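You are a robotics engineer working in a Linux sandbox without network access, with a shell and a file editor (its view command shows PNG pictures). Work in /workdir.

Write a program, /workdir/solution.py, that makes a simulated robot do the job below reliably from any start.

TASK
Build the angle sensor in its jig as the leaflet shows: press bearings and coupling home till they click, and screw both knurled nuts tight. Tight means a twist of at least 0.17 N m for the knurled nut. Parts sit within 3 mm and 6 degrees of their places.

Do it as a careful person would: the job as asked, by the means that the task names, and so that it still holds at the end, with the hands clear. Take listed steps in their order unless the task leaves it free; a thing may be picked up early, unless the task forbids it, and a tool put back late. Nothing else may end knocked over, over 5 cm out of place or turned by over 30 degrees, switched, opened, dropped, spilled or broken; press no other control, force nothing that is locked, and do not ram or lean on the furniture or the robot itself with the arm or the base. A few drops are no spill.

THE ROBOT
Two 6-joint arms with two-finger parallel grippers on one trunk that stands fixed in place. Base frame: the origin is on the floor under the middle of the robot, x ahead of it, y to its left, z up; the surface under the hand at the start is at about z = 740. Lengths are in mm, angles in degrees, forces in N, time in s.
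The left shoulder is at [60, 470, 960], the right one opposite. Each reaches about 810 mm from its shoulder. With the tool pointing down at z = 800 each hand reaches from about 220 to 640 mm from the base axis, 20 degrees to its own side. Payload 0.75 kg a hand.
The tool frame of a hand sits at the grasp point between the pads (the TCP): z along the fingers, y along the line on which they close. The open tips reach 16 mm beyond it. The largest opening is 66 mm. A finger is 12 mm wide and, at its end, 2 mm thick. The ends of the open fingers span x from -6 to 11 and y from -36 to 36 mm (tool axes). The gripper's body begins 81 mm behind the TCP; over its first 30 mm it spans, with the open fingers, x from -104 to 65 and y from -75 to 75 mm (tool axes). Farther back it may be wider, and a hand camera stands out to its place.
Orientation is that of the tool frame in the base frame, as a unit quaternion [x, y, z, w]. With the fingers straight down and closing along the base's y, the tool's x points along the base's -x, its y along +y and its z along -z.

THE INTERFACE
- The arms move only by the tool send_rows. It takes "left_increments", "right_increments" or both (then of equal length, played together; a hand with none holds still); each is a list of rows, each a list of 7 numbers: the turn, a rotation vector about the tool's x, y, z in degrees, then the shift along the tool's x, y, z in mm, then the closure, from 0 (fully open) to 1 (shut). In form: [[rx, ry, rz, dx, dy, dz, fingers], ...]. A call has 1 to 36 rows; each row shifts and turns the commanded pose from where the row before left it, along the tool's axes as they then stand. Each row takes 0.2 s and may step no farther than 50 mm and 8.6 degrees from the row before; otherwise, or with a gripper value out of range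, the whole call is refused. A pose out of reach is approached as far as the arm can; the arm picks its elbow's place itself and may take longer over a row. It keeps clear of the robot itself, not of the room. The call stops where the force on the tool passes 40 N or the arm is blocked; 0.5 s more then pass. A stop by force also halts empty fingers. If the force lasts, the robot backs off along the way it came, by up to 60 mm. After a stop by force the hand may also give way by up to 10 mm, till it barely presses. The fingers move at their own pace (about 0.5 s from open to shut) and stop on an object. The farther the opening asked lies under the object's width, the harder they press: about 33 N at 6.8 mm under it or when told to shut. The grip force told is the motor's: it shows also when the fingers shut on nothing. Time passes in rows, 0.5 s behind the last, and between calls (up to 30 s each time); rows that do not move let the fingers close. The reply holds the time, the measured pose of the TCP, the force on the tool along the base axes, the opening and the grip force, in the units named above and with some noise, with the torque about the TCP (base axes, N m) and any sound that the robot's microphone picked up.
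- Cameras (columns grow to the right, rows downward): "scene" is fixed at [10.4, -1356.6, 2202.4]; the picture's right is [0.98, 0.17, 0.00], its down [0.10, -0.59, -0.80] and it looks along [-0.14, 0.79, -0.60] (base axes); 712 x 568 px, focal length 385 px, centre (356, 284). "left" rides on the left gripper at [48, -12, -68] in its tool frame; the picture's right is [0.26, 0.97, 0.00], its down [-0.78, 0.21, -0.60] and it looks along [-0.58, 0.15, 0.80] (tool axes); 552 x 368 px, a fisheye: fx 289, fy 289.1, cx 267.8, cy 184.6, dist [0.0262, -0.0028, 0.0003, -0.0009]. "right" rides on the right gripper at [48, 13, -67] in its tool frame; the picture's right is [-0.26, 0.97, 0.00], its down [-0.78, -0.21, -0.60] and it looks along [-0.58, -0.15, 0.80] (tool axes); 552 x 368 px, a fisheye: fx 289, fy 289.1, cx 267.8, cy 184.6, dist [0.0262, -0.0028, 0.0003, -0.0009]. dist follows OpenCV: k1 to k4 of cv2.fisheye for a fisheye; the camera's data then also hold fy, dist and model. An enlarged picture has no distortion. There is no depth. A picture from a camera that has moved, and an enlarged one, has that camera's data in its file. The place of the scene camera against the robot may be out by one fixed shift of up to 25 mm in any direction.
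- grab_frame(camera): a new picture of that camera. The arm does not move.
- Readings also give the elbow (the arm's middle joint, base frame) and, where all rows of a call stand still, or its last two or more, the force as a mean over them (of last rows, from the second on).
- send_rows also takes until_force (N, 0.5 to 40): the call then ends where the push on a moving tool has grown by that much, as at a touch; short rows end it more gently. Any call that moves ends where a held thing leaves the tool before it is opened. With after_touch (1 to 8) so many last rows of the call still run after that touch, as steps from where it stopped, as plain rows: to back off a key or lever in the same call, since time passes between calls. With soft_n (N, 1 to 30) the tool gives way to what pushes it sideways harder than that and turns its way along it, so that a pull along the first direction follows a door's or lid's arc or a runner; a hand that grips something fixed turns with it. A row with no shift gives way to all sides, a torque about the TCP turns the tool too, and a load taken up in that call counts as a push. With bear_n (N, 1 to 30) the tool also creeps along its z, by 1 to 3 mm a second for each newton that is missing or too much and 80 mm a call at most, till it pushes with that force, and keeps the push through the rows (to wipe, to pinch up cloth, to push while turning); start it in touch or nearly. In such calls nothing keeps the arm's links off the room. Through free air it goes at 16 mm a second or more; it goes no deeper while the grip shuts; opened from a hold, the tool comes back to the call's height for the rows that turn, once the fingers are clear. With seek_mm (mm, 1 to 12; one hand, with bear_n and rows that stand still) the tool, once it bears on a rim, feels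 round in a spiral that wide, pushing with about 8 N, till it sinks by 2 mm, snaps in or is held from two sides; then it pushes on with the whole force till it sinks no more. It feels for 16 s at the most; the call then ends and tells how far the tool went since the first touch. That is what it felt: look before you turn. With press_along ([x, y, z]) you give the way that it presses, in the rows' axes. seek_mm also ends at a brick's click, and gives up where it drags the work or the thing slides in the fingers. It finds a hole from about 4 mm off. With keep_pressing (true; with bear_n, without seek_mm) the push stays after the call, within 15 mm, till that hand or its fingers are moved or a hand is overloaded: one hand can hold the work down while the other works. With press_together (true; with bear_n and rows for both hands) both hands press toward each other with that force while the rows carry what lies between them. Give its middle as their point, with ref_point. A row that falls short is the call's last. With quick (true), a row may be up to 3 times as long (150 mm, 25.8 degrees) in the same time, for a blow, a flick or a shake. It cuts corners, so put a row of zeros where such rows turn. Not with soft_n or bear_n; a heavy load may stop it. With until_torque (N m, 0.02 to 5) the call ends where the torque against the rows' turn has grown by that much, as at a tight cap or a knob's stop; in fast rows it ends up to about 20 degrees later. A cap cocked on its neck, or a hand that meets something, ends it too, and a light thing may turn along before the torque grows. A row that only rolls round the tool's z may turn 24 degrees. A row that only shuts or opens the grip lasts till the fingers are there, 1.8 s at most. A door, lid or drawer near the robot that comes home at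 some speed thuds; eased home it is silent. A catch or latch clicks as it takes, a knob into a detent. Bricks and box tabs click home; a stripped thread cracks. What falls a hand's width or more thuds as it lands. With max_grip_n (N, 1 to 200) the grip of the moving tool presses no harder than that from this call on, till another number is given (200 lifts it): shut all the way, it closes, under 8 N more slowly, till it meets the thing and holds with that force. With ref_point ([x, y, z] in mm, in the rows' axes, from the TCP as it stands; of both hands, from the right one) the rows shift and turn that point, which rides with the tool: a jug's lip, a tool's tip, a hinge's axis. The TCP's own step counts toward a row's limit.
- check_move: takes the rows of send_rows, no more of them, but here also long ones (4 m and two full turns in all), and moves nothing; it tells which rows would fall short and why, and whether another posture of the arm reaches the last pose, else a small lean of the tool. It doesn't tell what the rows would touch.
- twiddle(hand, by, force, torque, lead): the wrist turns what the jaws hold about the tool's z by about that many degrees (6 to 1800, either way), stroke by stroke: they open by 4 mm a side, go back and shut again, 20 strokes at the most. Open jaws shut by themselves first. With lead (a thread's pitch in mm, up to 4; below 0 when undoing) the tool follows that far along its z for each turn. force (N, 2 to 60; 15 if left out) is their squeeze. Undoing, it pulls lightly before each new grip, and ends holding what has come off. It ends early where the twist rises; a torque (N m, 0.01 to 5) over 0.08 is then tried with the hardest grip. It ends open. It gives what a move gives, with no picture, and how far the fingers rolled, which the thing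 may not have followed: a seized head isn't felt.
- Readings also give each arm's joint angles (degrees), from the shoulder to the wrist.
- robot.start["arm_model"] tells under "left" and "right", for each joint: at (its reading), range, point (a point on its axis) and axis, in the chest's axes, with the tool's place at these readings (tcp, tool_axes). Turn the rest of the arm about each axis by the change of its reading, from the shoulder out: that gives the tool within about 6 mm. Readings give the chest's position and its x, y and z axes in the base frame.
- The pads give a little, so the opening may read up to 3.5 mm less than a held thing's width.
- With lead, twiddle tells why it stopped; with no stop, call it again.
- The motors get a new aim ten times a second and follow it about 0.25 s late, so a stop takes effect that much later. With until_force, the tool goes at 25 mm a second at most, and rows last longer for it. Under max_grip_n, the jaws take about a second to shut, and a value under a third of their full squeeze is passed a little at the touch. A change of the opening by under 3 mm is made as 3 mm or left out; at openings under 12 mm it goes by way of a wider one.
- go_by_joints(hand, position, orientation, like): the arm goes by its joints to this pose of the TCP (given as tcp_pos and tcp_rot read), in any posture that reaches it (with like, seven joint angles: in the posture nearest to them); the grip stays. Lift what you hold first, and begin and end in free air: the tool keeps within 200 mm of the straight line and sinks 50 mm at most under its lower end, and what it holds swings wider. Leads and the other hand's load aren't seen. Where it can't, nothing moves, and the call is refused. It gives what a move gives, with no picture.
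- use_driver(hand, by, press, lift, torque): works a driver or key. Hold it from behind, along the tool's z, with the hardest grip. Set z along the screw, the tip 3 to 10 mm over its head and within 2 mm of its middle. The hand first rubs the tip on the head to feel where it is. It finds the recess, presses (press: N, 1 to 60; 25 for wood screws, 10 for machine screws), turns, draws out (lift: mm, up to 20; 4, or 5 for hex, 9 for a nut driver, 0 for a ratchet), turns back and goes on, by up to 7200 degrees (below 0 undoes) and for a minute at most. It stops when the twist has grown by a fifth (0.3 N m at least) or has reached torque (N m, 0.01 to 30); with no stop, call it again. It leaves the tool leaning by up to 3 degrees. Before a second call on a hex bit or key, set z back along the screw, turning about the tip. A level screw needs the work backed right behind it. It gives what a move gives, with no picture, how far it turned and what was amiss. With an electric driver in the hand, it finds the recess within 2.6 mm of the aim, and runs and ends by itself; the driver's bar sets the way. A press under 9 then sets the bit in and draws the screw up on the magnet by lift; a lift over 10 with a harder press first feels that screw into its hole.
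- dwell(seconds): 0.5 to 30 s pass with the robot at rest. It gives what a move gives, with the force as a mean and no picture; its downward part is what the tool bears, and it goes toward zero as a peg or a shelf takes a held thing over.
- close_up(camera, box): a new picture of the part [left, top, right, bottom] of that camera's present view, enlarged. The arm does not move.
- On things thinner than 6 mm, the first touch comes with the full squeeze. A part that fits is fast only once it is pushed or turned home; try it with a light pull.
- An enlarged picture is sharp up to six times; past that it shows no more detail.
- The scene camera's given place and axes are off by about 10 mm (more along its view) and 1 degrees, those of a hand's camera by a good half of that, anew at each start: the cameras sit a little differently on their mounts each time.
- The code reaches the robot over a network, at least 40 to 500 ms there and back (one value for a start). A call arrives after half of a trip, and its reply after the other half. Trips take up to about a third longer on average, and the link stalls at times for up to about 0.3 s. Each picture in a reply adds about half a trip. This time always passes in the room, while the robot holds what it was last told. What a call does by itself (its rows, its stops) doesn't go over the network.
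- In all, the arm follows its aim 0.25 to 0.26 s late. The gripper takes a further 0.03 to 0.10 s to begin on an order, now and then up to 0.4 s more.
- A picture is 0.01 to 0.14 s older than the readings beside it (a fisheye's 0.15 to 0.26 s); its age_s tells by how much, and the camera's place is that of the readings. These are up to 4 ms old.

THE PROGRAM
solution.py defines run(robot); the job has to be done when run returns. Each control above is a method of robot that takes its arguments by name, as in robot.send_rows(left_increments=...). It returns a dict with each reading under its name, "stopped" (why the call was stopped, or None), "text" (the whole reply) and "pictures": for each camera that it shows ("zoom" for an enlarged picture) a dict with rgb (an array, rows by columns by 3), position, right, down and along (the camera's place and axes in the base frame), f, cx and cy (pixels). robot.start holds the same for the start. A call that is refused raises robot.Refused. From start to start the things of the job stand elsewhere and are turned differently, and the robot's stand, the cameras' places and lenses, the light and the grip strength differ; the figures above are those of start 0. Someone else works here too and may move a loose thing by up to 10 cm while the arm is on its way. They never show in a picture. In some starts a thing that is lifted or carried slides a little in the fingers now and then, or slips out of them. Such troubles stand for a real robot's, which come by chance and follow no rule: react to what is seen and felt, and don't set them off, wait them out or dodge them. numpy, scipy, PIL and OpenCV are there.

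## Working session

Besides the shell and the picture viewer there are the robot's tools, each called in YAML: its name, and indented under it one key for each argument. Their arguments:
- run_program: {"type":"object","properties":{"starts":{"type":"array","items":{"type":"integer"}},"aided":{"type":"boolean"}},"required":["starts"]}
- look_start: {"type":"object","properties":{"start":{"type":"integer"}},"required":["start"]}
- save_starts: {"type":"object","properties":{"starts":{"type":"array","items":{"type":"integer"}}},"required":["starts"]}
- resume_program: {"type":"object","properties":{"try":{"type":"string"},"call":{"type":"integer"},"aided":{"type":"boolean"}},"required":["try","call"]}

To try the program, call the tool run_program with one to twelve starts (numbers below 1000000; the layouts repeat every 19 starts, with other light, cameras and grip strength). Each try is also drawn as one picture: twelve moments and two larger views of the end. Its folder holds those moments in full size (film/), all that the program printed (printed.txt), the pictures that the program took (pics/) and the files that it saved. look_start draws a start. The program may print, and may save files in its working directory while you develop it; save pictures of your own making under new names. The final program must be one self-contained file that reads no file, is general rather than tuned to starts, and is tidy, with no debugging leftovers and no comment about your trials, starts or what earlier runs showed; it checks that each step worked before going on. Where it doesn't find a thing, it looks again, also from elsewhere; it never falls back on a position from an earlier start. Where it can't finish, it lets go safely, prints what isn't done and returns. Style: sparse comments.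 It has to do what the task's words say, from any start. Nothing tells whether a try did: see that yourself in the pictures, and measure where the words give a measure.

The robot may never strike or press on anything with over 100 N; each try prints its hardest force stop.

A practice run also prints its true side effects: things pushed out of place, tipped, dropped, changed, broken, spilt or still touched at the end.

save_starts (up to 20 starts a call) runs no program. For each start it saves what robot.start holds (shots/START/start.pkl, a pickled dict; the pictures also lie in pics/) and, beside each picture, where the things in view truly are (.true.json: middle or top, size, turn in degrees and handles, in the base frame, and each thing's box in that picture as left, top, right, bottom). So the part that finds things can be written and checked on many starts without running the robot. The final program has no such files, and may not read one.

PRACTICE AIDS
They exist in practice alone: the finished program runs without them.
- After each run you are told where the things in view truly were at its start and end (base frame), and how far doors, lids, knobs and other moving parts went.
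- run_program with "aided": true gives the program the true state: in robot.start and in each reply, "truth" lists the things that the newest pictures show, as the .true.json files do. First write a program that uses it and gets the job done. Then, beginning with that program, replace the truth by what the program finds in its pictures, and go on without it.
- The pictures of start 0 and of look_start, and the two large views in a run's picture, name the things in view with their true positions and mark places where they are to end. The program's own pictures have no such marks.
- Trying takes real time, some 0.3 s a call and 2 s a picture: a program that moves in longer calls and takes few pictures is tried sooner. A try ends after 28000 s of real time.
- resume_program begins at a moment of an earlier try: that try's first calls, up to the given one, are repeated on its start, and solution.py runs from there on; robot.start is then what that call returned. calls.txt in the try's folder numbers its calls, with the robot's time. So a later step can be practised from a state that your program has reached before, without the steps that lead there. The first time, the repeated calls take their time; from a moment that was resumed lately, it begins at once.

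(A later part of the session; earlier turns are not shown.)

run_program:
  starts: [6,7,8,9,10,11,12,13,14,15,16,17]
  aided: true

```text
start 6: the program ran to its end; ended at 1403 s after 741 calls; force stops 0; side effects: rs coupling is still touched; picture: runs/038_start6/film.png
truly, at the start (base frame, mm): red coil middle [485.0, 265.0, 759.0], turned -103.0 degrees; yellow coil middle [561.0, 316.0, 759.0], turned -103.0 degrees; red coil middle [530.0, 184.0, 759.0], turned -103.0 degrees; yellow coil middle [469.0, 198.0, 759.0], turned -103.0 degrees; blue coil middle [545.0, 250.0, 759.0], turned -103.0 degrees; sensor rotor middle [617.0, -213.0, 784.0], turned -103.0 degrees; brass collar middle [538.0, -245.0, 751.0], turned -103.0 degrees; bearing bridge middle [669.0, -297.0, 752.0], turned -103.0 degrees; white pillar middle [594.0, -310.0, 767.0], turned -103.0 degrees; white pillar middle [582.0, -363.0, 767.0], turned -103.0 degrees; ball bearing middle [617.0, 274.0, 750.0], turned -103.0 degrees; knurled nut middle [526.0, -296.0, 753.0], turned -103.0 degrees; ball bearing middle [598.0, 196.0, 750.0], turned -103.0 degrees; knurled nut middle [513.0, -350.0, 753.0], turned -103.0 degrees; shaft coupling middle [551.0, -189.0, 759.0], turned -103.0 degrees; rotor parts holder middle [596.0, -280.0, 748.0], turned -103.0 degrees
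truly, at the end (base frame, mm): yellow coil middle [500.0, -3.0, 781.0], turned -58.0 degrees; blue coil middle [519.0, -34.0, 780.0], turned -63.0 degrees; red coil middle [516.0, 28.0, 779.0], turned -81.0 degrees; yellow coil middle [571.0, 0.0, 775.0], turned -50.0 degrees; blue coil middle [552.0, 30.0, 776.0], turned -99.0 degrees; sensor rotor middle [537.0, -1.0, 802.0], turned -172.0 degrees; bearing bridge middle [538.0, -1.0, 813.0], turned -87.0 degrees; white pillar middle [538.0, -65.0, 786.0], turned -100.0 degrees; white pillar middle [532.0, 62.0, 785.0], turned -23.0 degrees; ball bearing middle [534.0, -2.0, 770.0], turned -82.0 degrees; knurled nut middle [541.0, -65.0, 822.0], turned 174.0 degrees; ball bearing middle [538.0, -1.0, 819.0], turned -73.0 degrees; knurled nut middle [536.0, 63.0, 821.0], turned -119.0 degrees; shaft coupling middle [540.0, 0.0, 864.0], turned -132.0 degrees; stator plate middle [536.0, -2.0, 788.0], turned -88.0 degrees; coil holder middle [542.0, 251.0, 743.0], turned -103.0 degrees
EXC Traceback (most recent call last):
  File "solution.py", line 847, in run
    try: main(R)
         ~~~~^^^
  File "solution.py", line 1431, in run
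    go(robot, j)
    ~~^^^^^^^^^^
  File "solution.py", line 878, in go
    action(*args); keep(robot, j, 's%d' % (i + 1))
    ~~~~~~^^^^^^^
  File "solution.py", line 1304, in mount
    part = self.persist(hand, self.attempt, kind, at, mouths, colour)
  File "solution.py", line 1274, in persist
    raise Lost('it went wrong too often')
<run_path>.Lost: it went wrong too often

calls 741 real 2539 cpu 54

start 7: the program ran to its end; ended at 102 s after 52 calls; force stops 0; side effects: none; picture: runs/038_start7/film.png
truly, at the start (base frame, mm): red coil middle [540.0, 289.0, 759.0], turned -69.0 degrees; yellow coil middle [573.0, 375.0, 759.0], turned -69.0 degrees; blue coil middle [516.0, 353.0, 759.0], turned -69.0 degrees; red coil middle [623.0, 248.0, 759.0], turned -69.0 degrees; yellow coil middle [565.0, 226.0, 759.0], turned -69.0 degrees; blue coil middle [598.0, 312.0, 759.0], turned -69.0 degrees; sensor rotor middle [485.0, -206.0, 784.0], turned -73.0 degrees; brass collar middle [433.0, -275.0, 751.0], turned -73.0 degrees; bearing bridge middle [573.0, -252.0, 752.0], turned -73.0 degrees; white pillar middle [515.0, -301.0, 767.0], turned -73.0 degrees; white pillar middle [531.0, -354.0, 767.0], turned -73.0 degrees; ball bearing middle [643.0, 372.0, 750.0], turned -69.0 degrees; knurled nut middle [449.0, -324.0, 753.0], turned -73.0 degrees; ball bearing middle [672.0, 298.0, 750.0], turned -69.0 degrees; knurled nut middle [466.0, -378.0, 753.0], turned -73.0 degrees; shaft coupling middle [416.0, -219.0, 759.0], turned -73.0 degrees
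truly, at the end (base frame, mm): red coil middle [540.0, 289.0, 759.0], turned -69.0 degrees; yellow coil middle [573.0, 375.0, 759.0], turned -69.0 degrees; blue coil middle [516.0, 353.0, 759.0], turned -69.0 degrees; red coil middle [623.0, 248.0, 759.0], turned -69.0 degrees; yellow coil middle [565.0, 226.0, 759.0], turned -69.0 degrees; blue coil middle [598.0, 312.0, 759.0], turned -69.0 degrees; sensor rotor middle [485.0, -206.0, 784.0], turned -73.0 degrees; brass collar middle [433.0, -275.0, 751.0], turned -73.0 degrees; bearing bridge middle [573.0, -252.0, 752.0], turned -73.0 degrees; white pillar middle [515.0, -301.0, 767.0], turned -73.0 degrees; white pillar middle [531.0, -354.0, 767.0], turned -73.0 degrees; ball bearing middle [540.0, 0.0, 766.0], turned -55.0 degrees; knurled nut middle [449.0, -324.0, 753.0], turned -73.0 degrees; ball bearing middle [672.0, 298.0, 750.0], turned -69.0 degrees; knurled nut middle [466.0, -378.0, 753.0], turned -73.0 degrees; shaft coupling middle [416.0, -219.0, 759.0], turned -73.0 degrees
EXC e 878, in go
    action(*args); keep(robot, j, 's%d' % (i + 1))
    ~~~~~~^^^^^^^
  File "solution.py", line 1332, in fit_bearing
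    hand, part = self.mount('bearing', (0, 0, home + 1), mouths)
                 ~~~~~~~~~~^^^^^^^^^^^^^^^^^^^^^^^^^^^^^^^^^^^^^
  File "solution.py", line 1304, in mount
    part = self.persist(hand, self.attempt, kind, at, mouths, colour)
  File "solution.py", line 1271, in persist
    return action(hand, *args)
  File "solution.py", line 1290, in attempt
    raise Lost('there is no way to take the %s' % kind)
<run_path>.Lost: there is no way to take the bearing

calls 52 real 102 cpu 12

start 8: the program ran to its end; ended at 1436 s after 840 calls; force stops 0; side effects: rs stator was pushed out of place; picture: runs/038_start8/film.png
truly, at the start (base frame, mm): red coil middle [409.0, 304.0, 759.0], turned -103.0 degrees; blue coil middle [424.0, 370.0, 759.0], turned -103.0 degrees; red coil middle [454.0, 224.0, 759.0], turned -103.0 degrees; yellow coil middle [394.0, 237.0, 759.0], turned -103.0 degrees; sensor rotor middle [596.0, -246.0, 784.0], turned -92.0 degrees; brass collar middle [524.0, -293.0, 751.0], turned -92.0 degrees; bearing bridge middle [663.0, -318.0, 752.0], turned -92.0 degrees; white pillar middle [592.0, -345.0, 767.0], turned -92.0 degrees; white pillar middle [590.0, -400.0, 767.0], turned -92.0 degrees; knurled nut middle [522.0, -345.0, 753.0], turned -92.0 degrees; ball bearing middle [523.0, 237.0, 750.0], turned -103.0 degrees; knurled nut middle [520.0, -401.0, 753.0], turned -92.0 degrees; shaft coupling middle [526.0, -235.0, 759.0], turned -92.0 degrees; rotor parts holder middle [588.0, -315.0, 748.0], turned -92.0 degrees; stator plate middle [540.0, 0.0, 784.0], turned -90.0 degrees; coil holder middle [466.0, 291.0, 743.0], turned -103.0 degrees
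truly, at the end (base frame, mm): red coil middle [480.0, -139.0, 772.0], turned -174.0 degrees; yellow coil middle [538.0, -165.0, 772.0], turned 156.0 degrees; blue coil middle [516.0, -136.0, 773.0], turned 155.0 degrees; red coil middle [522.0, -198.0, 772.0], turned 156.0 degrees; yellow coil middle [465.0, -172.0, 772.0], turned 169.0 degrees; blue coil middle [486.0, -201.0, 772.0], turned 95.0 degrees; sensor rotor middle [501.0, -169.0, 796.0], turned -128.0 degrees; bearing bridge middle [502.0, -169.0, 807.0], turned 96.0 degrees; white pillar middle [496.0, -105.0, 781.0], turned -176.0 degrees; white pillar middle [508.0, -232.0, 779.0], turned -45.0 degrees; knurled nut middle [495.0, -105.0, 817.0], turned 25.0 degrees; ball bearing middle [502.0, -169.0, 814.0], turned 10.0 degrees; knurled nut middle [508.0, -233.0, 815.0], turned 67.0 degrees; shaft coupling middle [500.0, -169.0, 837.0], turned 138.0 degrees; stator plate middle [501.0, -168.0, 783.0], turned 95.0 degrees; coil holder middle [466.0, 291.0, 743.0], turned -103.0 degrees
EXC st):
  File "solution.py", line 847, in run
    try: main(R)
         ~~~~^^^
  File "solution.py", line 1431, in run
    go(robot, j)
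    ~~^^^^^^^^^^
  File "solution.py", line 878, in go
    action(*args); keep(robot, j, 's%d' % (i + 1))
    ~~~~~~^^^^^^^
  File "solution.py", line 1304, in mount
    part = self.persist(hand, self.attempt, kind, at, mouths, colour)
  File "solution.py", line 1271, in persist
    return action(hand, *args)
  File "solution.py", line 1290, in attempt
    raise Lost('there is no way to take the %s' % kind)
<run_path>.Lost: there is no way to take the coupling

calls 840 real 2727 cpu 70

start 9: the program ran to its end; ended at 1580 s after 925 calls; force stops 0; side effects: none; picture: runs/038_start9/film.png
truly, at the start (base frame, mm): red coil middle [449.0, 269.0, 759.0], turned -100.0 degrees; yellow coil middle [522.0, 325.0, 759.0], turned -100.0 degrees; blue coil middle [461.0, 336.0, 759.0], turned -100.0 degrees; red coil middle [498.0, 191.0, 759.0], turned -100.0 degrees; yellow coil middle [437.0, 202.0, 759.0], turned -100.0 degrees; blue coil middle [510.0, 258.0, 759.0], turned -100.0 degrees; sensor rotor middle [610.0, -222.0, 784.0], turned -80.0 degrees; brass collar middle [549.0, -284.0, 751.0], turned -80.0 degrees; bearing bridge middle [691.0, -279.0, 752.0], turned -80.0 degrees; white pillar middle [627.0, -321.0, 767.0], turned -80.0 degrees; white pillar middle [636.0, -375.0, 767.0], turned -80.0 degrees; ball bearing middle [580.0, 286.0, 750.0], turned -100.0 degrees; knurled nut middle [558.0, -335.0, 753.0], turned -80.0 degrees; ball bearing middle [566.0, 207.0, 750.0], turned -100.0 degrees; knurled nut middle [568.0, -390.0, 753.0], turned -80.0 degrees; shaft coupling middle [540.0, -226.0, 759.0], turned -80.0 degrees
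truly, at the end (base frame, mm): red coil middle [557.0, -32.0, 773.0], turned -178.0 degrees; yellow coil middle [504.0, 0.0, 773.0], turned -45.0 degrees; blue coil middle [521.0, -32.0, 773.0], turned -56.0 degrees; red coil middle [522.0, 31.0, 773.0], turned -51.0 degrees; blue coil middle [557.0, 31.0, 773.0], turned -100.0 degrees; sensor rotor middle [540.0, 0.0, 797.0], turned -173.0 degrees; bearing bridge middle [540.0, -1.0, 808.0], turned -90.0 degrees; white pillar middle [539.0, -64.0, 781.0], turned -45.0 degrees; white pillar middle [540.0, 63.0, 781.0], turned -89.0 degrees; ball bearing middle [540.0, 0.0, 765.0], turned -154.0 degrees; knurled nut middle [540.0, -64.0, 817.0], turned -35.0 degrees; ball bearing middle [540.0, -1.0, 815.0], turned -60.0 degrees; knurled nut middle [540.0, 64.0, 817.0], turned -103.0 degrees; shaft coupling middle [540.0, -1.0, 836.0], turned 79.0 degrees; coil holder middle [506.0, 259.0, 743.0], turned -100.0 degrees; rotor parts holder middle [617.0, -292.0, 748.0], turned -80.0 degrees
calls 925 real 2884 cpu 92

start 10: the program ran to its end; ended at 874 s after 589 calls; force stops 0; side effects: none; picture: runs/038_start10/film.png
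truly, at the start (base frame, mm): red coil middle [414.0, 261.0, 759.0], turned -101.0 degrees; blue coil middle [427.0, 328.0, 759.0], turned -101.0 degrees; red coil middle [462.0, 183.0, 759.0], turned -101.0 degrees; yellow coil middle [401.0, 195.0, 759.0], turned -101.0 degrees; sensor rotor middle [509.0, -234.0, 784.0], turned -99.0 degrees; brass collar middle [432.0, -273.0, 751.0], turned -99.0 degrees; bearing bridge middle [567.0, -314.0, 752.0], turned -99.0 degrees; white pillar middle [493.0, -333.0, 767.0], turned -99.0 degrees; white pillar middle [485.0, -387.0, 767.0], turned -99.0 degrees; ball bearing middle [545.0, 277.0, 750.0], turned -101.0 degrees; knurled nut middle [424.0, -324.0, 753.0], turned -99.0 degrees; ball bearing middle [530.0, 199.0, 750.0], turned -101.0 degrees; knurled nut middle [415.0, -379.0, 753.0], turned -99.0 degrees; shaft coupling middle [441.0, -215.0, 759.0], turned -99.0 degrees; rotor parts holder middle [493.0, -303.0, 748.0], turned -99.0 degrees; stator plate middle [540.0, 0.0, 784.0], turned -90.0 degrees
truly, at the end (base frame, mm): red coil middle [558.0, -31.0, 773.0], turned 80.0 degrees; yellow coil middle [505.0, 0.0, 773.0], turned -39.0 degrees; blue coil middle [522.0, -30.0, 773.0], turned -35.0 degrees; red coil middle [523.0, 31.0, 773.0], turned -46.0 degrees; yellow coil middle [576.0, 0.0, 773.0], turned -24.0 degrees; sensor rotor middle [541.0, 1.0, 797.0], turned -42.0 degrees; bearing bridge middle [541.0, 1.0, 808.0], turned -90.0 degrees; white pillar middle [540.0, -63.0, 781.0], turned -30.0 degrees; white pillar middle [540.0, 65.0, 781.0], turned -22.0 degrees; knurled nut middle [348.0, -381.0, 747.0], turned 9.0 degrees; ball bearing middle [541.0, 1.0, 815.0], turned -145.0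 degrees; knurled nut middle [359.0, -411.0, 747.0], turned -119.0 degrees; shaft coupling middle [440.0, -541.0, 753.0], turned -87.0 degrees; rotor parts holder middle [475.0, -323.0, 748.0], turned -75.0 degrees; coil holder middle [471.0, 251.0, 743.0], turned -101.0 degrees; stator plate middle [540.0, 0.0, 784.0], turned -90.0 degrees
EXC y: main(R)
         ~~~~^^^
  File "solution.py", line 1431, in run
    go(robot, j)
    ~~^^^^^^^^^^
  File "solution.py", line 878, in go
    action(*args); keep(robot, j, 's%d' % (i + 1))
    ~~~~~~^^^^^^^
  File "solution.py", line 1338, in fit_nut
    _, nut = self.mount('nut', (*stud, 55.6), [59.3])
             ~~~~~~~~~~^^^^^^^^^^^^^^^^^^^^^^^^^^^^^^
  File "solution.py", line 1304, in mount
    part = self.persist(hand, self.attempt, kind, at, mouths, colour)
  File "solution.py", line 1274, in persist
    raise Lost('it went wrong too often')
<run_path>.Lost: it went wrong too often

calls 589 real 1143 cpu 62

start 11: the program ran to its end; ended at 1283 s after 761 calls; force stops 0; side effects: none; picture: runs/038_start11/film.png
truly, at the start (base frame, mm): red coil middle [522.0, 325.0, 759.0], turned -98.0 degrees; yellow coil middle [594.0, 384.0, 759.0], turned -98.0 degrees; blue coil middle [532.0, 393.0, 759.0], turned -98.0 degrees; red coil middle [574.0, 249.0, 759.0], turned -98.0 degrees; yellow coil middle [512.0, 258.0, 759.0], turned -98.0 degrees; blue coil middle [584.0, 316.0, 759.0], turned -98.0 degrees; sensor rotor middle [647.0, -213.0, 784.0], turned -102.0 degrees; brass collar middle [568.0, -248.0, 751.0], turned -102.0 degrees; bearing bridge middle [701.0, -296.0, 752.0], turned -102.0 degrees; white pillar middle [626.0, -311.0, 767.0], turned -102.0 degrees; white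 pillar middle [615.0, -365.0, 767.0], turned -102.0 degrees; ball bearing middle [653.0, 346.0, 750.0], turned -98.0 degrees; knurled nut middle [557.0, -299.0, 753.0], turned -102.0 degrees; ball bearing middle [641.0, 267.0, 750.0], turned -98.0 degrees; knurled nut middle [546.0, -354.0, 753.0], turned -102.0 degrees; shaft coupling middle [580.0, -191.0, 759.0], turned -102.0 degrees
truly, at the end (base frame, mm): red coil middle [557.0, -31.0, 773.0], turned -57.0 degrees; yellow coil middle [504.0, 1.0, 773.0], turned -59.0 degrees; blue coil middle [521.0, -31.0, 773.0], turned -64.0 degrees; red coil middle [522.0, 32.0, 773.0], turned -62.0 degrees; yellow coil middle [576.0, 0.0, 773.0], turned -52.0 degrees; blue coil middle [558.0, 31.0, 773.0], turned -107.0 degrees; sensor rotor middle [540.0, 0.0, 797.0], turned -130.0 degrees; brass collar middle [540.0, 0.0, 796.0], turned -145.0 degrees; bearing bridge middle [540.0, 0.0, 808.0], turned -90.0 degrees; white pillar middle [539.0, -64.0, 781.0], turned -37.0 degrees; white pillar middle [540.0, 63.0, 781.0], turned -117.0 degrees; ball bearing middle [540.0, 0.0, 765.0], turned -86.0 degrees; knurled nut middle [540.0, -64.0, 817.0], turned -153.0 degrees; ball bearing middle [540.0, 0.0, 815.0], turned -159.0 degrees; knurled nut middle [540.0, 64.0, 817.0], turned -145.0 degrees; shaft coupling middle [539.0, 0.0, 835.0], turned -61.0 degrees
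calls 761 real 2073 cpu 56

start 12: the program ran to its end; ended at 1426 s after 887 calls; force stops 0; side effects: none; picture: runs/038_start12/film.png
truly, at the start (base frame, mm): red coil middle [452.0, 240.0, 759.0], turned -86.0 degrees; yellow coil middle [509.0, 312.0, 759.0], turned -86.0 degrees; blue coil middle [447.0, 307.0, 759.0], turned -86.0 degrees; red coil middle [518.0, 176.0, 759.0], turned -86.0 degrees; yellow coil middle [456.0, 172.0, 759.0], turned -86.0 degrees; blue coil middle [514.0, 244.0, 759.0], turned -86.0 degrees; sensor rotor middle [630.0, -209.0, 784.0], turned -96.0 degrees; brass collar middle [555.0, -252.0, 751.0], turned -96.0 degrees; bearing bridge middle [692.0, -286.0, 752.0], turned -96.0 degrees; white pillar middle [619.0, -308.0, 767.0], turned -96.0 degrees; white pillar middle [614.0, -363.0, 767.0], turned -96.0 degrees; ball bearing middle [575.0, 288.0, 750.0], turned -86.0 degrees; knurled nut middle [550.0, -303.0, 753.0], turned -96.0 degrees; ball bearing middle [580.0, 208.0, 750.0], turned -86.0 degrees; knurled nut middle [544.0, -359.0, 753.0], turned -96.0 degrees; shaft coupling middle [561.0, -194.0, 759.0], turned -96.0 degrees
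truly, at the end (base frame, mm): red coil middle [558.0, -32.0, 773.0], turned -7.0 degrees; yellow coil middle [505.0, 0.0, 773.0], turned -19.0 degrees; blue coil middle [522.0, -32.0, 773.0], turned -167.0 degrees; red coil middle [522.0, 31.0, 773.0], turned -134.0 degrees; blue coil middle [558.0, 31.0, 773.0], turned 178.0 degrees; sensor rotor middle [540.0, 0.0, 797.0], turned -112.0 degrees; bearing bridge middle [540.0, 0.0, 808.0], turned -90.0 degrees; white pillar middle [540.0, -64.0, 781.0], turned -108.0 degrees; white pillar middle [540.0, 65.0, 781.0], turned -26.0 degrees; knurled nut middle [540.0, -64.0, 817.0], turned -68.0 degrees; ball bearing middle [540.0, 0.0, 815.0], turned -60.0 degrees; knurled nut middle [540.0, 64.0, 817.0], turned -122.0 degrees; shaft coupling middle [540.0, 0.0, 835.0], turned -120.0 degrees; coil holder middle [510.0, 243.0, 743.0], turned -86.0 degrees; rotor parts holder middle [617.0, -278.0, 748.0], turned -96.0 degrees; stator plate middle [540.0, 0.0, 784.0], turned -90.0 degrees
calls 887 real 2605 cpu 69

start 13: the program ran to its end; ended at 1273 s after 681 calls; force stops 0; side effects: none; picture: runs/038_start13/film.png
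truly, at the start (base frame, mm): red coil middle [537.0, 301.0, 759.0], turned -95.0 degrees; yellow coil middle [605.0, 363.0, 759.0], turned -95.0 degrees; red coil middle [593.0, 228.0, 759.0], turned -95.0 degrees; yellow coil middle [531.0, 233.0, 759.0], turned -95.0 degrees; blue coil middle [599.0, 296.0, 759.0], turned -95.0 degrees; sensor rotor middle [515.0, -202.0, 784.0], turned -86.0 degrees; brass collar middle [449.0, -256.0, 751.0], turned -86.0 degrees; bearing bridge middle [590.0, -267.0, 752.0], turned -86.0 degrees; white pillar middle [522.0, -301.0, 767.0], turned -86.0 degrees; white pillar middle [525.0, -356.0, 767.0], turned -86.0 degrees; ball bearing middle [667.0, 330.0, 750.0], turned -95.0 degrees; knurled nut middle [452.0, -308.0, 753.0], turned -86.0 degrees; ball bearing middle [659.0, 250.0, 750.0], turned -95.0 degrees; knurled nut middle [456.0, -364.0, 753.0], turned -86.0 degrees; shaft coupling middle [445.0, -198.0, 759.0], turned -86.0 degrees; rotor parts holder middle [515.0, -272.0, 748.0], turned -86.0 degrees
truly, at the end (base frame, mm): red coil middle [558.0, -31.0, 773.0], turned -165.0 degrees; yellow coil middle [504.0, 0.0, 773.0], turned -150.0 degrees; blue coil middle [523.0, -31.0, 773.0], turned 171.0 degrees; red coil middle [523.0, 31.0, 773.0], turned -71.0 degrees; blue coil middle [558.0, 31.0, 773.0], turned 165.0 degrees; sensor rotor middle [540.0, 0.0, 797.0], turned -35.0 degrees; bearing bridge middle [541.0, 0.0, 808.0], turned -90.0 degrees; white pillar middle [540.0, -64.0, 781.0], turned -13.0 degrees; white pillar middle [541.0, 64.0, 781.0], turned -116.0 degrees; ball bearing middle [540.0, 0.0, 765.0], turned -133.0 degrees; knurled nut middle [540.0, -64.0, 817.0], turned -7.0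 degrees; ball bearing middle [541.0, 0.0, 815.0], turned -125.0 degrees; knurled nut middle [540.0, 64.0, 817.0], turned 8.0 degrees; shaft coupling middle [540.0, 0.0, 835.0], turned 5.0 degrees; rotor parts holder middle [515.0, -272.0, 748.0], turned -86.0 degrees; coil holder middle [595.0, 296.0, 743.0], turned -95.0 degrees
calls 681 real 2046 cpu 50

start 14: the program ran to its end; ended at 1371 s after 762 calls; force stops 0; side effects: rs coupling is still touched; picture: runs/038_start14/film.png
truly, at the start (base frame, mm): red coil middle [437.0, 288.0, 759.0], turned -76.0 degrees; yellow coil middle [482.0, 369.0, 759.0], turned -76.0 degrees; blue coil middle [421.0, 354.0, 759.0], turned -76.0 degrees; red coil middle [513.0, 237.0, 759.0], turned -76.0 degrees; yellow coil middle [453.0, 222.0, 759.0], turned -76.0 degrees; blue coil middle [498.0, 303.0, 759.0], turned -76.0 degrees; sensor rotor middle [634.0, -201.0, 784.0], turned -103.0 degrees; brass collar middle [555.0, -234.0, 751.0], turned -103.0 degrees; bearing bridge middle [687.0, -284.0, 752.0], turned -103.0 degrees; white pillar middle [612.0, -298.0, 767.0], turned -103.0 degrees; white pillar middle [600.0, -352.0, 767.0], turned -103.0 degrees; knurled nut middle [544.0, -285.0, 753.0], turned -103.0 degrees; ball bearing middle [569.0, 279.0, 750.0], turned -76.0 degrees; knurled nut middle [531.0, -339.0, 753.0], turned -103.0 degrees; shaft coupling middle [568.0, -177.0, 759.0], turned -103.0 degrees; stator plate middle [540.0, 0.0, 784.0], turned -90.0 degrees
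truly, at the end (base frame, mm): yellow coil middle [502.0, -1.0, 778.0], turned -2.0 degrees; blue coil middle [521.0, -31.0, 776.0], turned -27.0 degrees; red coil middle [518.0, 31.0, 779.0], turned -28.0 degrees; yellow coil middle [574.0, 2.0, 777.0], turned -13.0 degrees; blue coil middle [554.0, 32.0, 779.0], turned 180.0 degrees; sensor rotor middle [538.0, -1.0, 802.0], turned -51.0 degrees; bearing bridge middle [538.0, -1.0, 812.0], turned -88.0 degrees; white pillar middle [540.0, -63.0, 782.0], turned -50.0 degrees; white pillar middle [535.0, 64.0, 789.0], turned -15.0 degrees; ball bearing middle [537.0, 1.0, 769.0], turned -33.0 degrees; knurled nut middle [541.0, -65.0, 818.0], turned -156.0 degrees; ball bearing middle [538.0, -1.0, 819.0], turned -37.0 degrees; knurled nut middle [536.0, 62.0, 825.0], turned -132.0 degrees; shaft coupling middle [539.0, -1.0, 862.0], turned -120.0 degrees; stator plate middle [538.0, 0.0, 788.0], turned -88.0 degrees; coil holder middle [494.0, 302.0, 743.0], turned -77.0 degrees
EXC Traceback (most recent call last):
  File "solution.py", line 847, in run
    try: main(R)
         ~~~~^^^
  File "solution.py", line 1431, in run
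    go(robot, j)
    ~~^^^^^^^^^^
  File "solution.py", line 878, in go
    action(*args); keep(robot, j, 's%d' % (i + 1))
    ~~~~~~^^^^^^^
  File "solution.py", line 1304, in mount
    part = self.persist(hand, self.attempt, kind, at, mouths, colour)
  File "solution.py", line 1274, in persist
    raise Lost('it went wrong too often')
<run_path>.Lost: it went wrong too often

calls 762 real 2523 cpu 54

start 15: the program ran to its end; ended at 1652 s after 829 calls; force stops 0; side effects: none; picture: runs/038_start15/film.png
truly, at the start (base frame, mm): red coil middle [502.0, 273.0, 759.0], turned -93.0 degrees; blue coil middle [505.0, 341.0, 759.0], turned -93.0 degrees; red coil middle [560.0, 202.0, 759.0], turned -93.0 degrees; yellow coil middle [498.0, 205.0, 759.0], turned -93.0 degrees; blue coil middle [564.0, 270.0, 759.0], turned -93.0 degrees; sensor rotor middle [551.0, -240.0, 784.0], turned -84.0 degrees; brass collar middle [486.0, -297.0, 751.0], turned -84.0 degrees; bearing bridge middle [628.0, -302.0, 752.0], turned -84.0 degrees; white pillar middle [561.0, -339.0, 767.0], turned -84.0 degrees; white pillar middle [567.0, -394.0, 767.0], turned -84.0 degrees; ball bearing middle [629.0, 307.0, 750.0], turned -93.0 degrees; knurled nut middle [492.0, -349.0, 753.0], turned -84.0 degrees; ball bearing middle [626.0, 227.0, 750.0], turned -93.0 degrees; knurled nut middle [498.0, -404.0, 753.0], turned -84.0 degrees; shaft coupling middle [480.0, -239.0, 759.0], turned -84.0 degrees; stator plate middle [540.0, 0.0, 784.0], turned -90.0 degrees
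truly, at the end (base frame, mm): yellow coil middle [504.0, -1.0, 773.0], turned -150.0 degrees; blue coil middle [522.0, -31.0, 773.0], turned -73.0 degrees; red coil middle [521.0, 31.0, 773.0], turned -59.0 degrees; blue coil middle [558.0, 31.0, 773.0], turned -100.0 degrees; sensor rotor middle [540.0, 0.0, 797.0], turned -27.0 degrees; bearing bridge middle [540.0, 0.0, 808.0], turned -90.0 degrees; white pillar middle [540.0, 64.0, 781.0], turned -11.0 degrees; white pillar middle [540.0, -64.0, 781.0], turned 15.0 degrees; knurled nut middle [540.0, -64.0, 817.0], turned -3.0 degrees; ball bearing middle [540.0, 0.0, 815.0], turned -58.0 degrees; knurled nut middle [539.0, 64.0, 817.0], turned -107.0 degrees; shaft coupling middle [540.0, 0.0, 835.0], turned 12.0 degrees; rotor parts holder middle [553.0, -310.0, 748.0], turned -84.0 degrees; coil holder middle [560.0, 270.0, 743.0], turned -93.0 degrees; stator plate middle [540.0, 0.0, 784.0], turned -90.0 degrees
calls 829 real 2777 cpu 54

start 16: the program ran to its end; ended at 1376 s after 797 calls; force stops 0; side effects: rs stator was pushed out of place; rs coupling is still touched; rs coupling does not stay where it was left; picture: runs/038_start16/film.png
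truly, at the start (base frame, mm): red coil middle [571.0, 253.0, 759.0], turned -77.0 degrees; yellow coil middle [616.0, 333.0, 759.0], turned -77.0 degrees; blue coil middle [556.0, 320.0, 759.0], turned -77.0 degrees; yellow coil middle [586.0, 187.0, 759.0], turned -77.0 degrees; sensor rotor middle [508.0, -206.0, 784.0], turned -118.0 degrees; brass collar middle [423.0, -217.0, 751.0], turned -118.0 degrees; bearing bridge middle [537.0, -301.0, 752.0], turned -118.0 degrees; white pillar middle [461.0, -294.0, 767.0], turned -118.0 degrees; white pillar middle [435.0, -343.0, 767.0], turned -118.0 degrees; ball bearing middle [685.0, 320.0, 750.0], turned -77.0 degrees; knurled nut middle [398.0, -263.0, 753.0], turned -118.0 degrees; knurled nut middle [372.0, -312.0, 753.0], turned -118.0 degrees; shaft coupling middle [450.0, -166.0, 759.0], turned -118.0 degrees; rotor parts holder middle [470.0, -265.0, 748.0], turned -118.0 degrees; stator plate middle [540.0, 0.0, 784.0], turned -90.0 degrees
truly, at the end (base frame, mm): red coil middle [587.0, -62.0, 784.0], turned -128.0 degrees; blue coil middle [578.0, -28.0, 783.0], turned -131.0 degrees; red coil middle [637.0, -12.0, 773.0], turned -162.0 degrees; yellow coil middle [603.0, -2.0, 777.0], turned -105.0 degrees; blue coil middle [647.0, -47.0, 775.0], turned 134.0 degrees; sensor rotor middle [615.0, -35.0, 803.0], turned -170.0 degrees; bearing bridge middle [617.0, -34.0, 813.0], turned -165.0 degrees; white pillar middle [552.0, -52.0, 796.0], turned -81.0 degrees; white pillar middle [674.0, -20.0, 777.0], turned -100.0 degrees; knurled nut middle [556.0, -50.0, 832.0], turned -142.0 degrees; ball bearing middle [618.0, -34.0, 820.0], turned -171.0 degrees; knurled nut middle [679.0, -18.0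, 812.0], turned 106.0 degrees; shaft coupling middle [536.0, 1.0, 862.0], turned 34.0 degrees; stator plate middle [613.0, -37.0, 789.0], turned -165.0 degrees; rotor parts holder middle [470.0, -265.0, 748.0], turned -118.0 degrees; coil holder middle [627.0, 266.0, 743.0], turned -77.0 degrees
EXC Traceback (most recent call last):
  File "solution.py", line 847, in run
    try: main(R)
         ~~~~^^^
  File "solution.py", line 1431, in run
    go(robot, j)
    ~~^^^^^^^^^^
  File "solution.py", line 878, in go
    action(*args); keep(robot, j, 's%d' % (i + 1))
    ~~~~~~^^^^^^^
  File "solution.py", line 1304, in mount
    part = self.persist(hand, self.attempt, kind, at, mouths, colour)
  File "solution.py", line 1274, in persist
    raise Lost('it went wrong too often')
<run_path>.Lost: it went wrong too often

calls 797 real 2510 cpu 54

start 17: the program ran to its end; ended at 1595 s after 786 calls; force stops 0; side effects: rs stator was pushed out of place; rs coupling is still touched; rs coupling does not stay where it was left; picture: runs/038_start17/film.png
truly, at the start (base frame, mm): red coil middle [492.0, 291.0, 759.0], turned -63.0 degrees; yellow coil middle [517.0, 379.0, 759.0], turned -63.0 degrees; blue coil middle [461.0, 351.0, 759.0], turned -63.0 degrees; red coil middle [578.0, 258.0, 759.0], turned -63.0 degrees; yellow coil middle [523.0, 230.0, 759.0], turned -63.0 degrees; blue coil middle [547.0, 319.0, 759.0], turned -63.0 degrees; sensor rotor middle [566.0, -259.0, 784.0], turned -91.0 degrees; brass collar middle [494.0, -307.0, 751.0], turned -91.0 degrees; bearing bridge middle [634.0, -330.0, 752.0], turned -91.0 degrees; white pillar middle [563.0, -359.0, 767.0], turned -91.0 degrees; white pillar middle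 [562.0, -414.0, 767.0], turned -91.0 degrees; ball bearing middle [586.0, 383.0, 750.0], turned -63.0 degrees; knurled nut middle [493.0, -359.0, 753.0], turned -91.0 degrees; ball bearing middle [622.0, 312.0, 750.0], turned -63.0 degrees; knurled nut middle [492.0, -415.0, 753.0], turned -91.0 degrees; shaft coupling middle [496.0, -249.0, 759.0], turned -91.0 degrees
truly, at the end (base frame, mm): red coil middle [554.0, -143.0, 771.0], turned -140.0 degrees; yellow coil middle [578.0, -170.0, 768.0], turned 103.0 degrees; blue coil middle [565.0, -110.0, 777.0], turned -154.0 degrees; red coil middle [624.0, -130.0, 777.0], turned 107.0 degrees; yellow coil middle [600.0, -103.0, 780.0], turned 155.0 degrees; blue coil middle [612.0, -164.0, 771.0], turned -171.0 degrees; sensor rotor middle [588.0, -140.0, 798.0], turned 168.0 degrees; bearing bridge middle [588.0, -142.0, 808.0], turned 161.0 degrees; white pillar middle [528.0, -117.0, 782.0], turned 116.0 degrees; white pillar middle [649.0, -158.0, 782.0], turned 137.0 degrees; knurled nut middle [526.0, -122.0, 817.0], turned 134.0 degrees; ball bearing middle [587.0, -143.0, 815.0], turned -140.0 degrees; knurled nut middle [647.0, -164.0, 817.0], turned 136.0 degrees; shaft coupling middle [538.0, -1.0, 862.0], turned -31.0 degrees; stator plate middle [588.0, -138.0, 785.0], turned 161.0 degrees; coil holder middle [544.0, 317.0, 743.0], turned -63.0 degrees
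EXC Traceback (most recent call last):
  File "solution.py", line 847, in run
    try: main(R)
         ~~~~^^^
  File "solution.py", line 1431, in run
    go(robot, j)
    ~~^^^^^^^^^^
  File "solution.py", line 878, in go
    action(*args); keep(robot, j, 's%d' % (i + 1))
    ~~~~~~^^^^^^^
  File "solution.py", line 1304, in mount
    part = self.persist(hand, self.attempt, kind, at, mouths, colour)
  File "solution.py", line 1274, in persist
    raise Lost('it went wrong too often')
<run_path>.Lost: it went wrong too often

calls 786 real 2559 cpu 59
```

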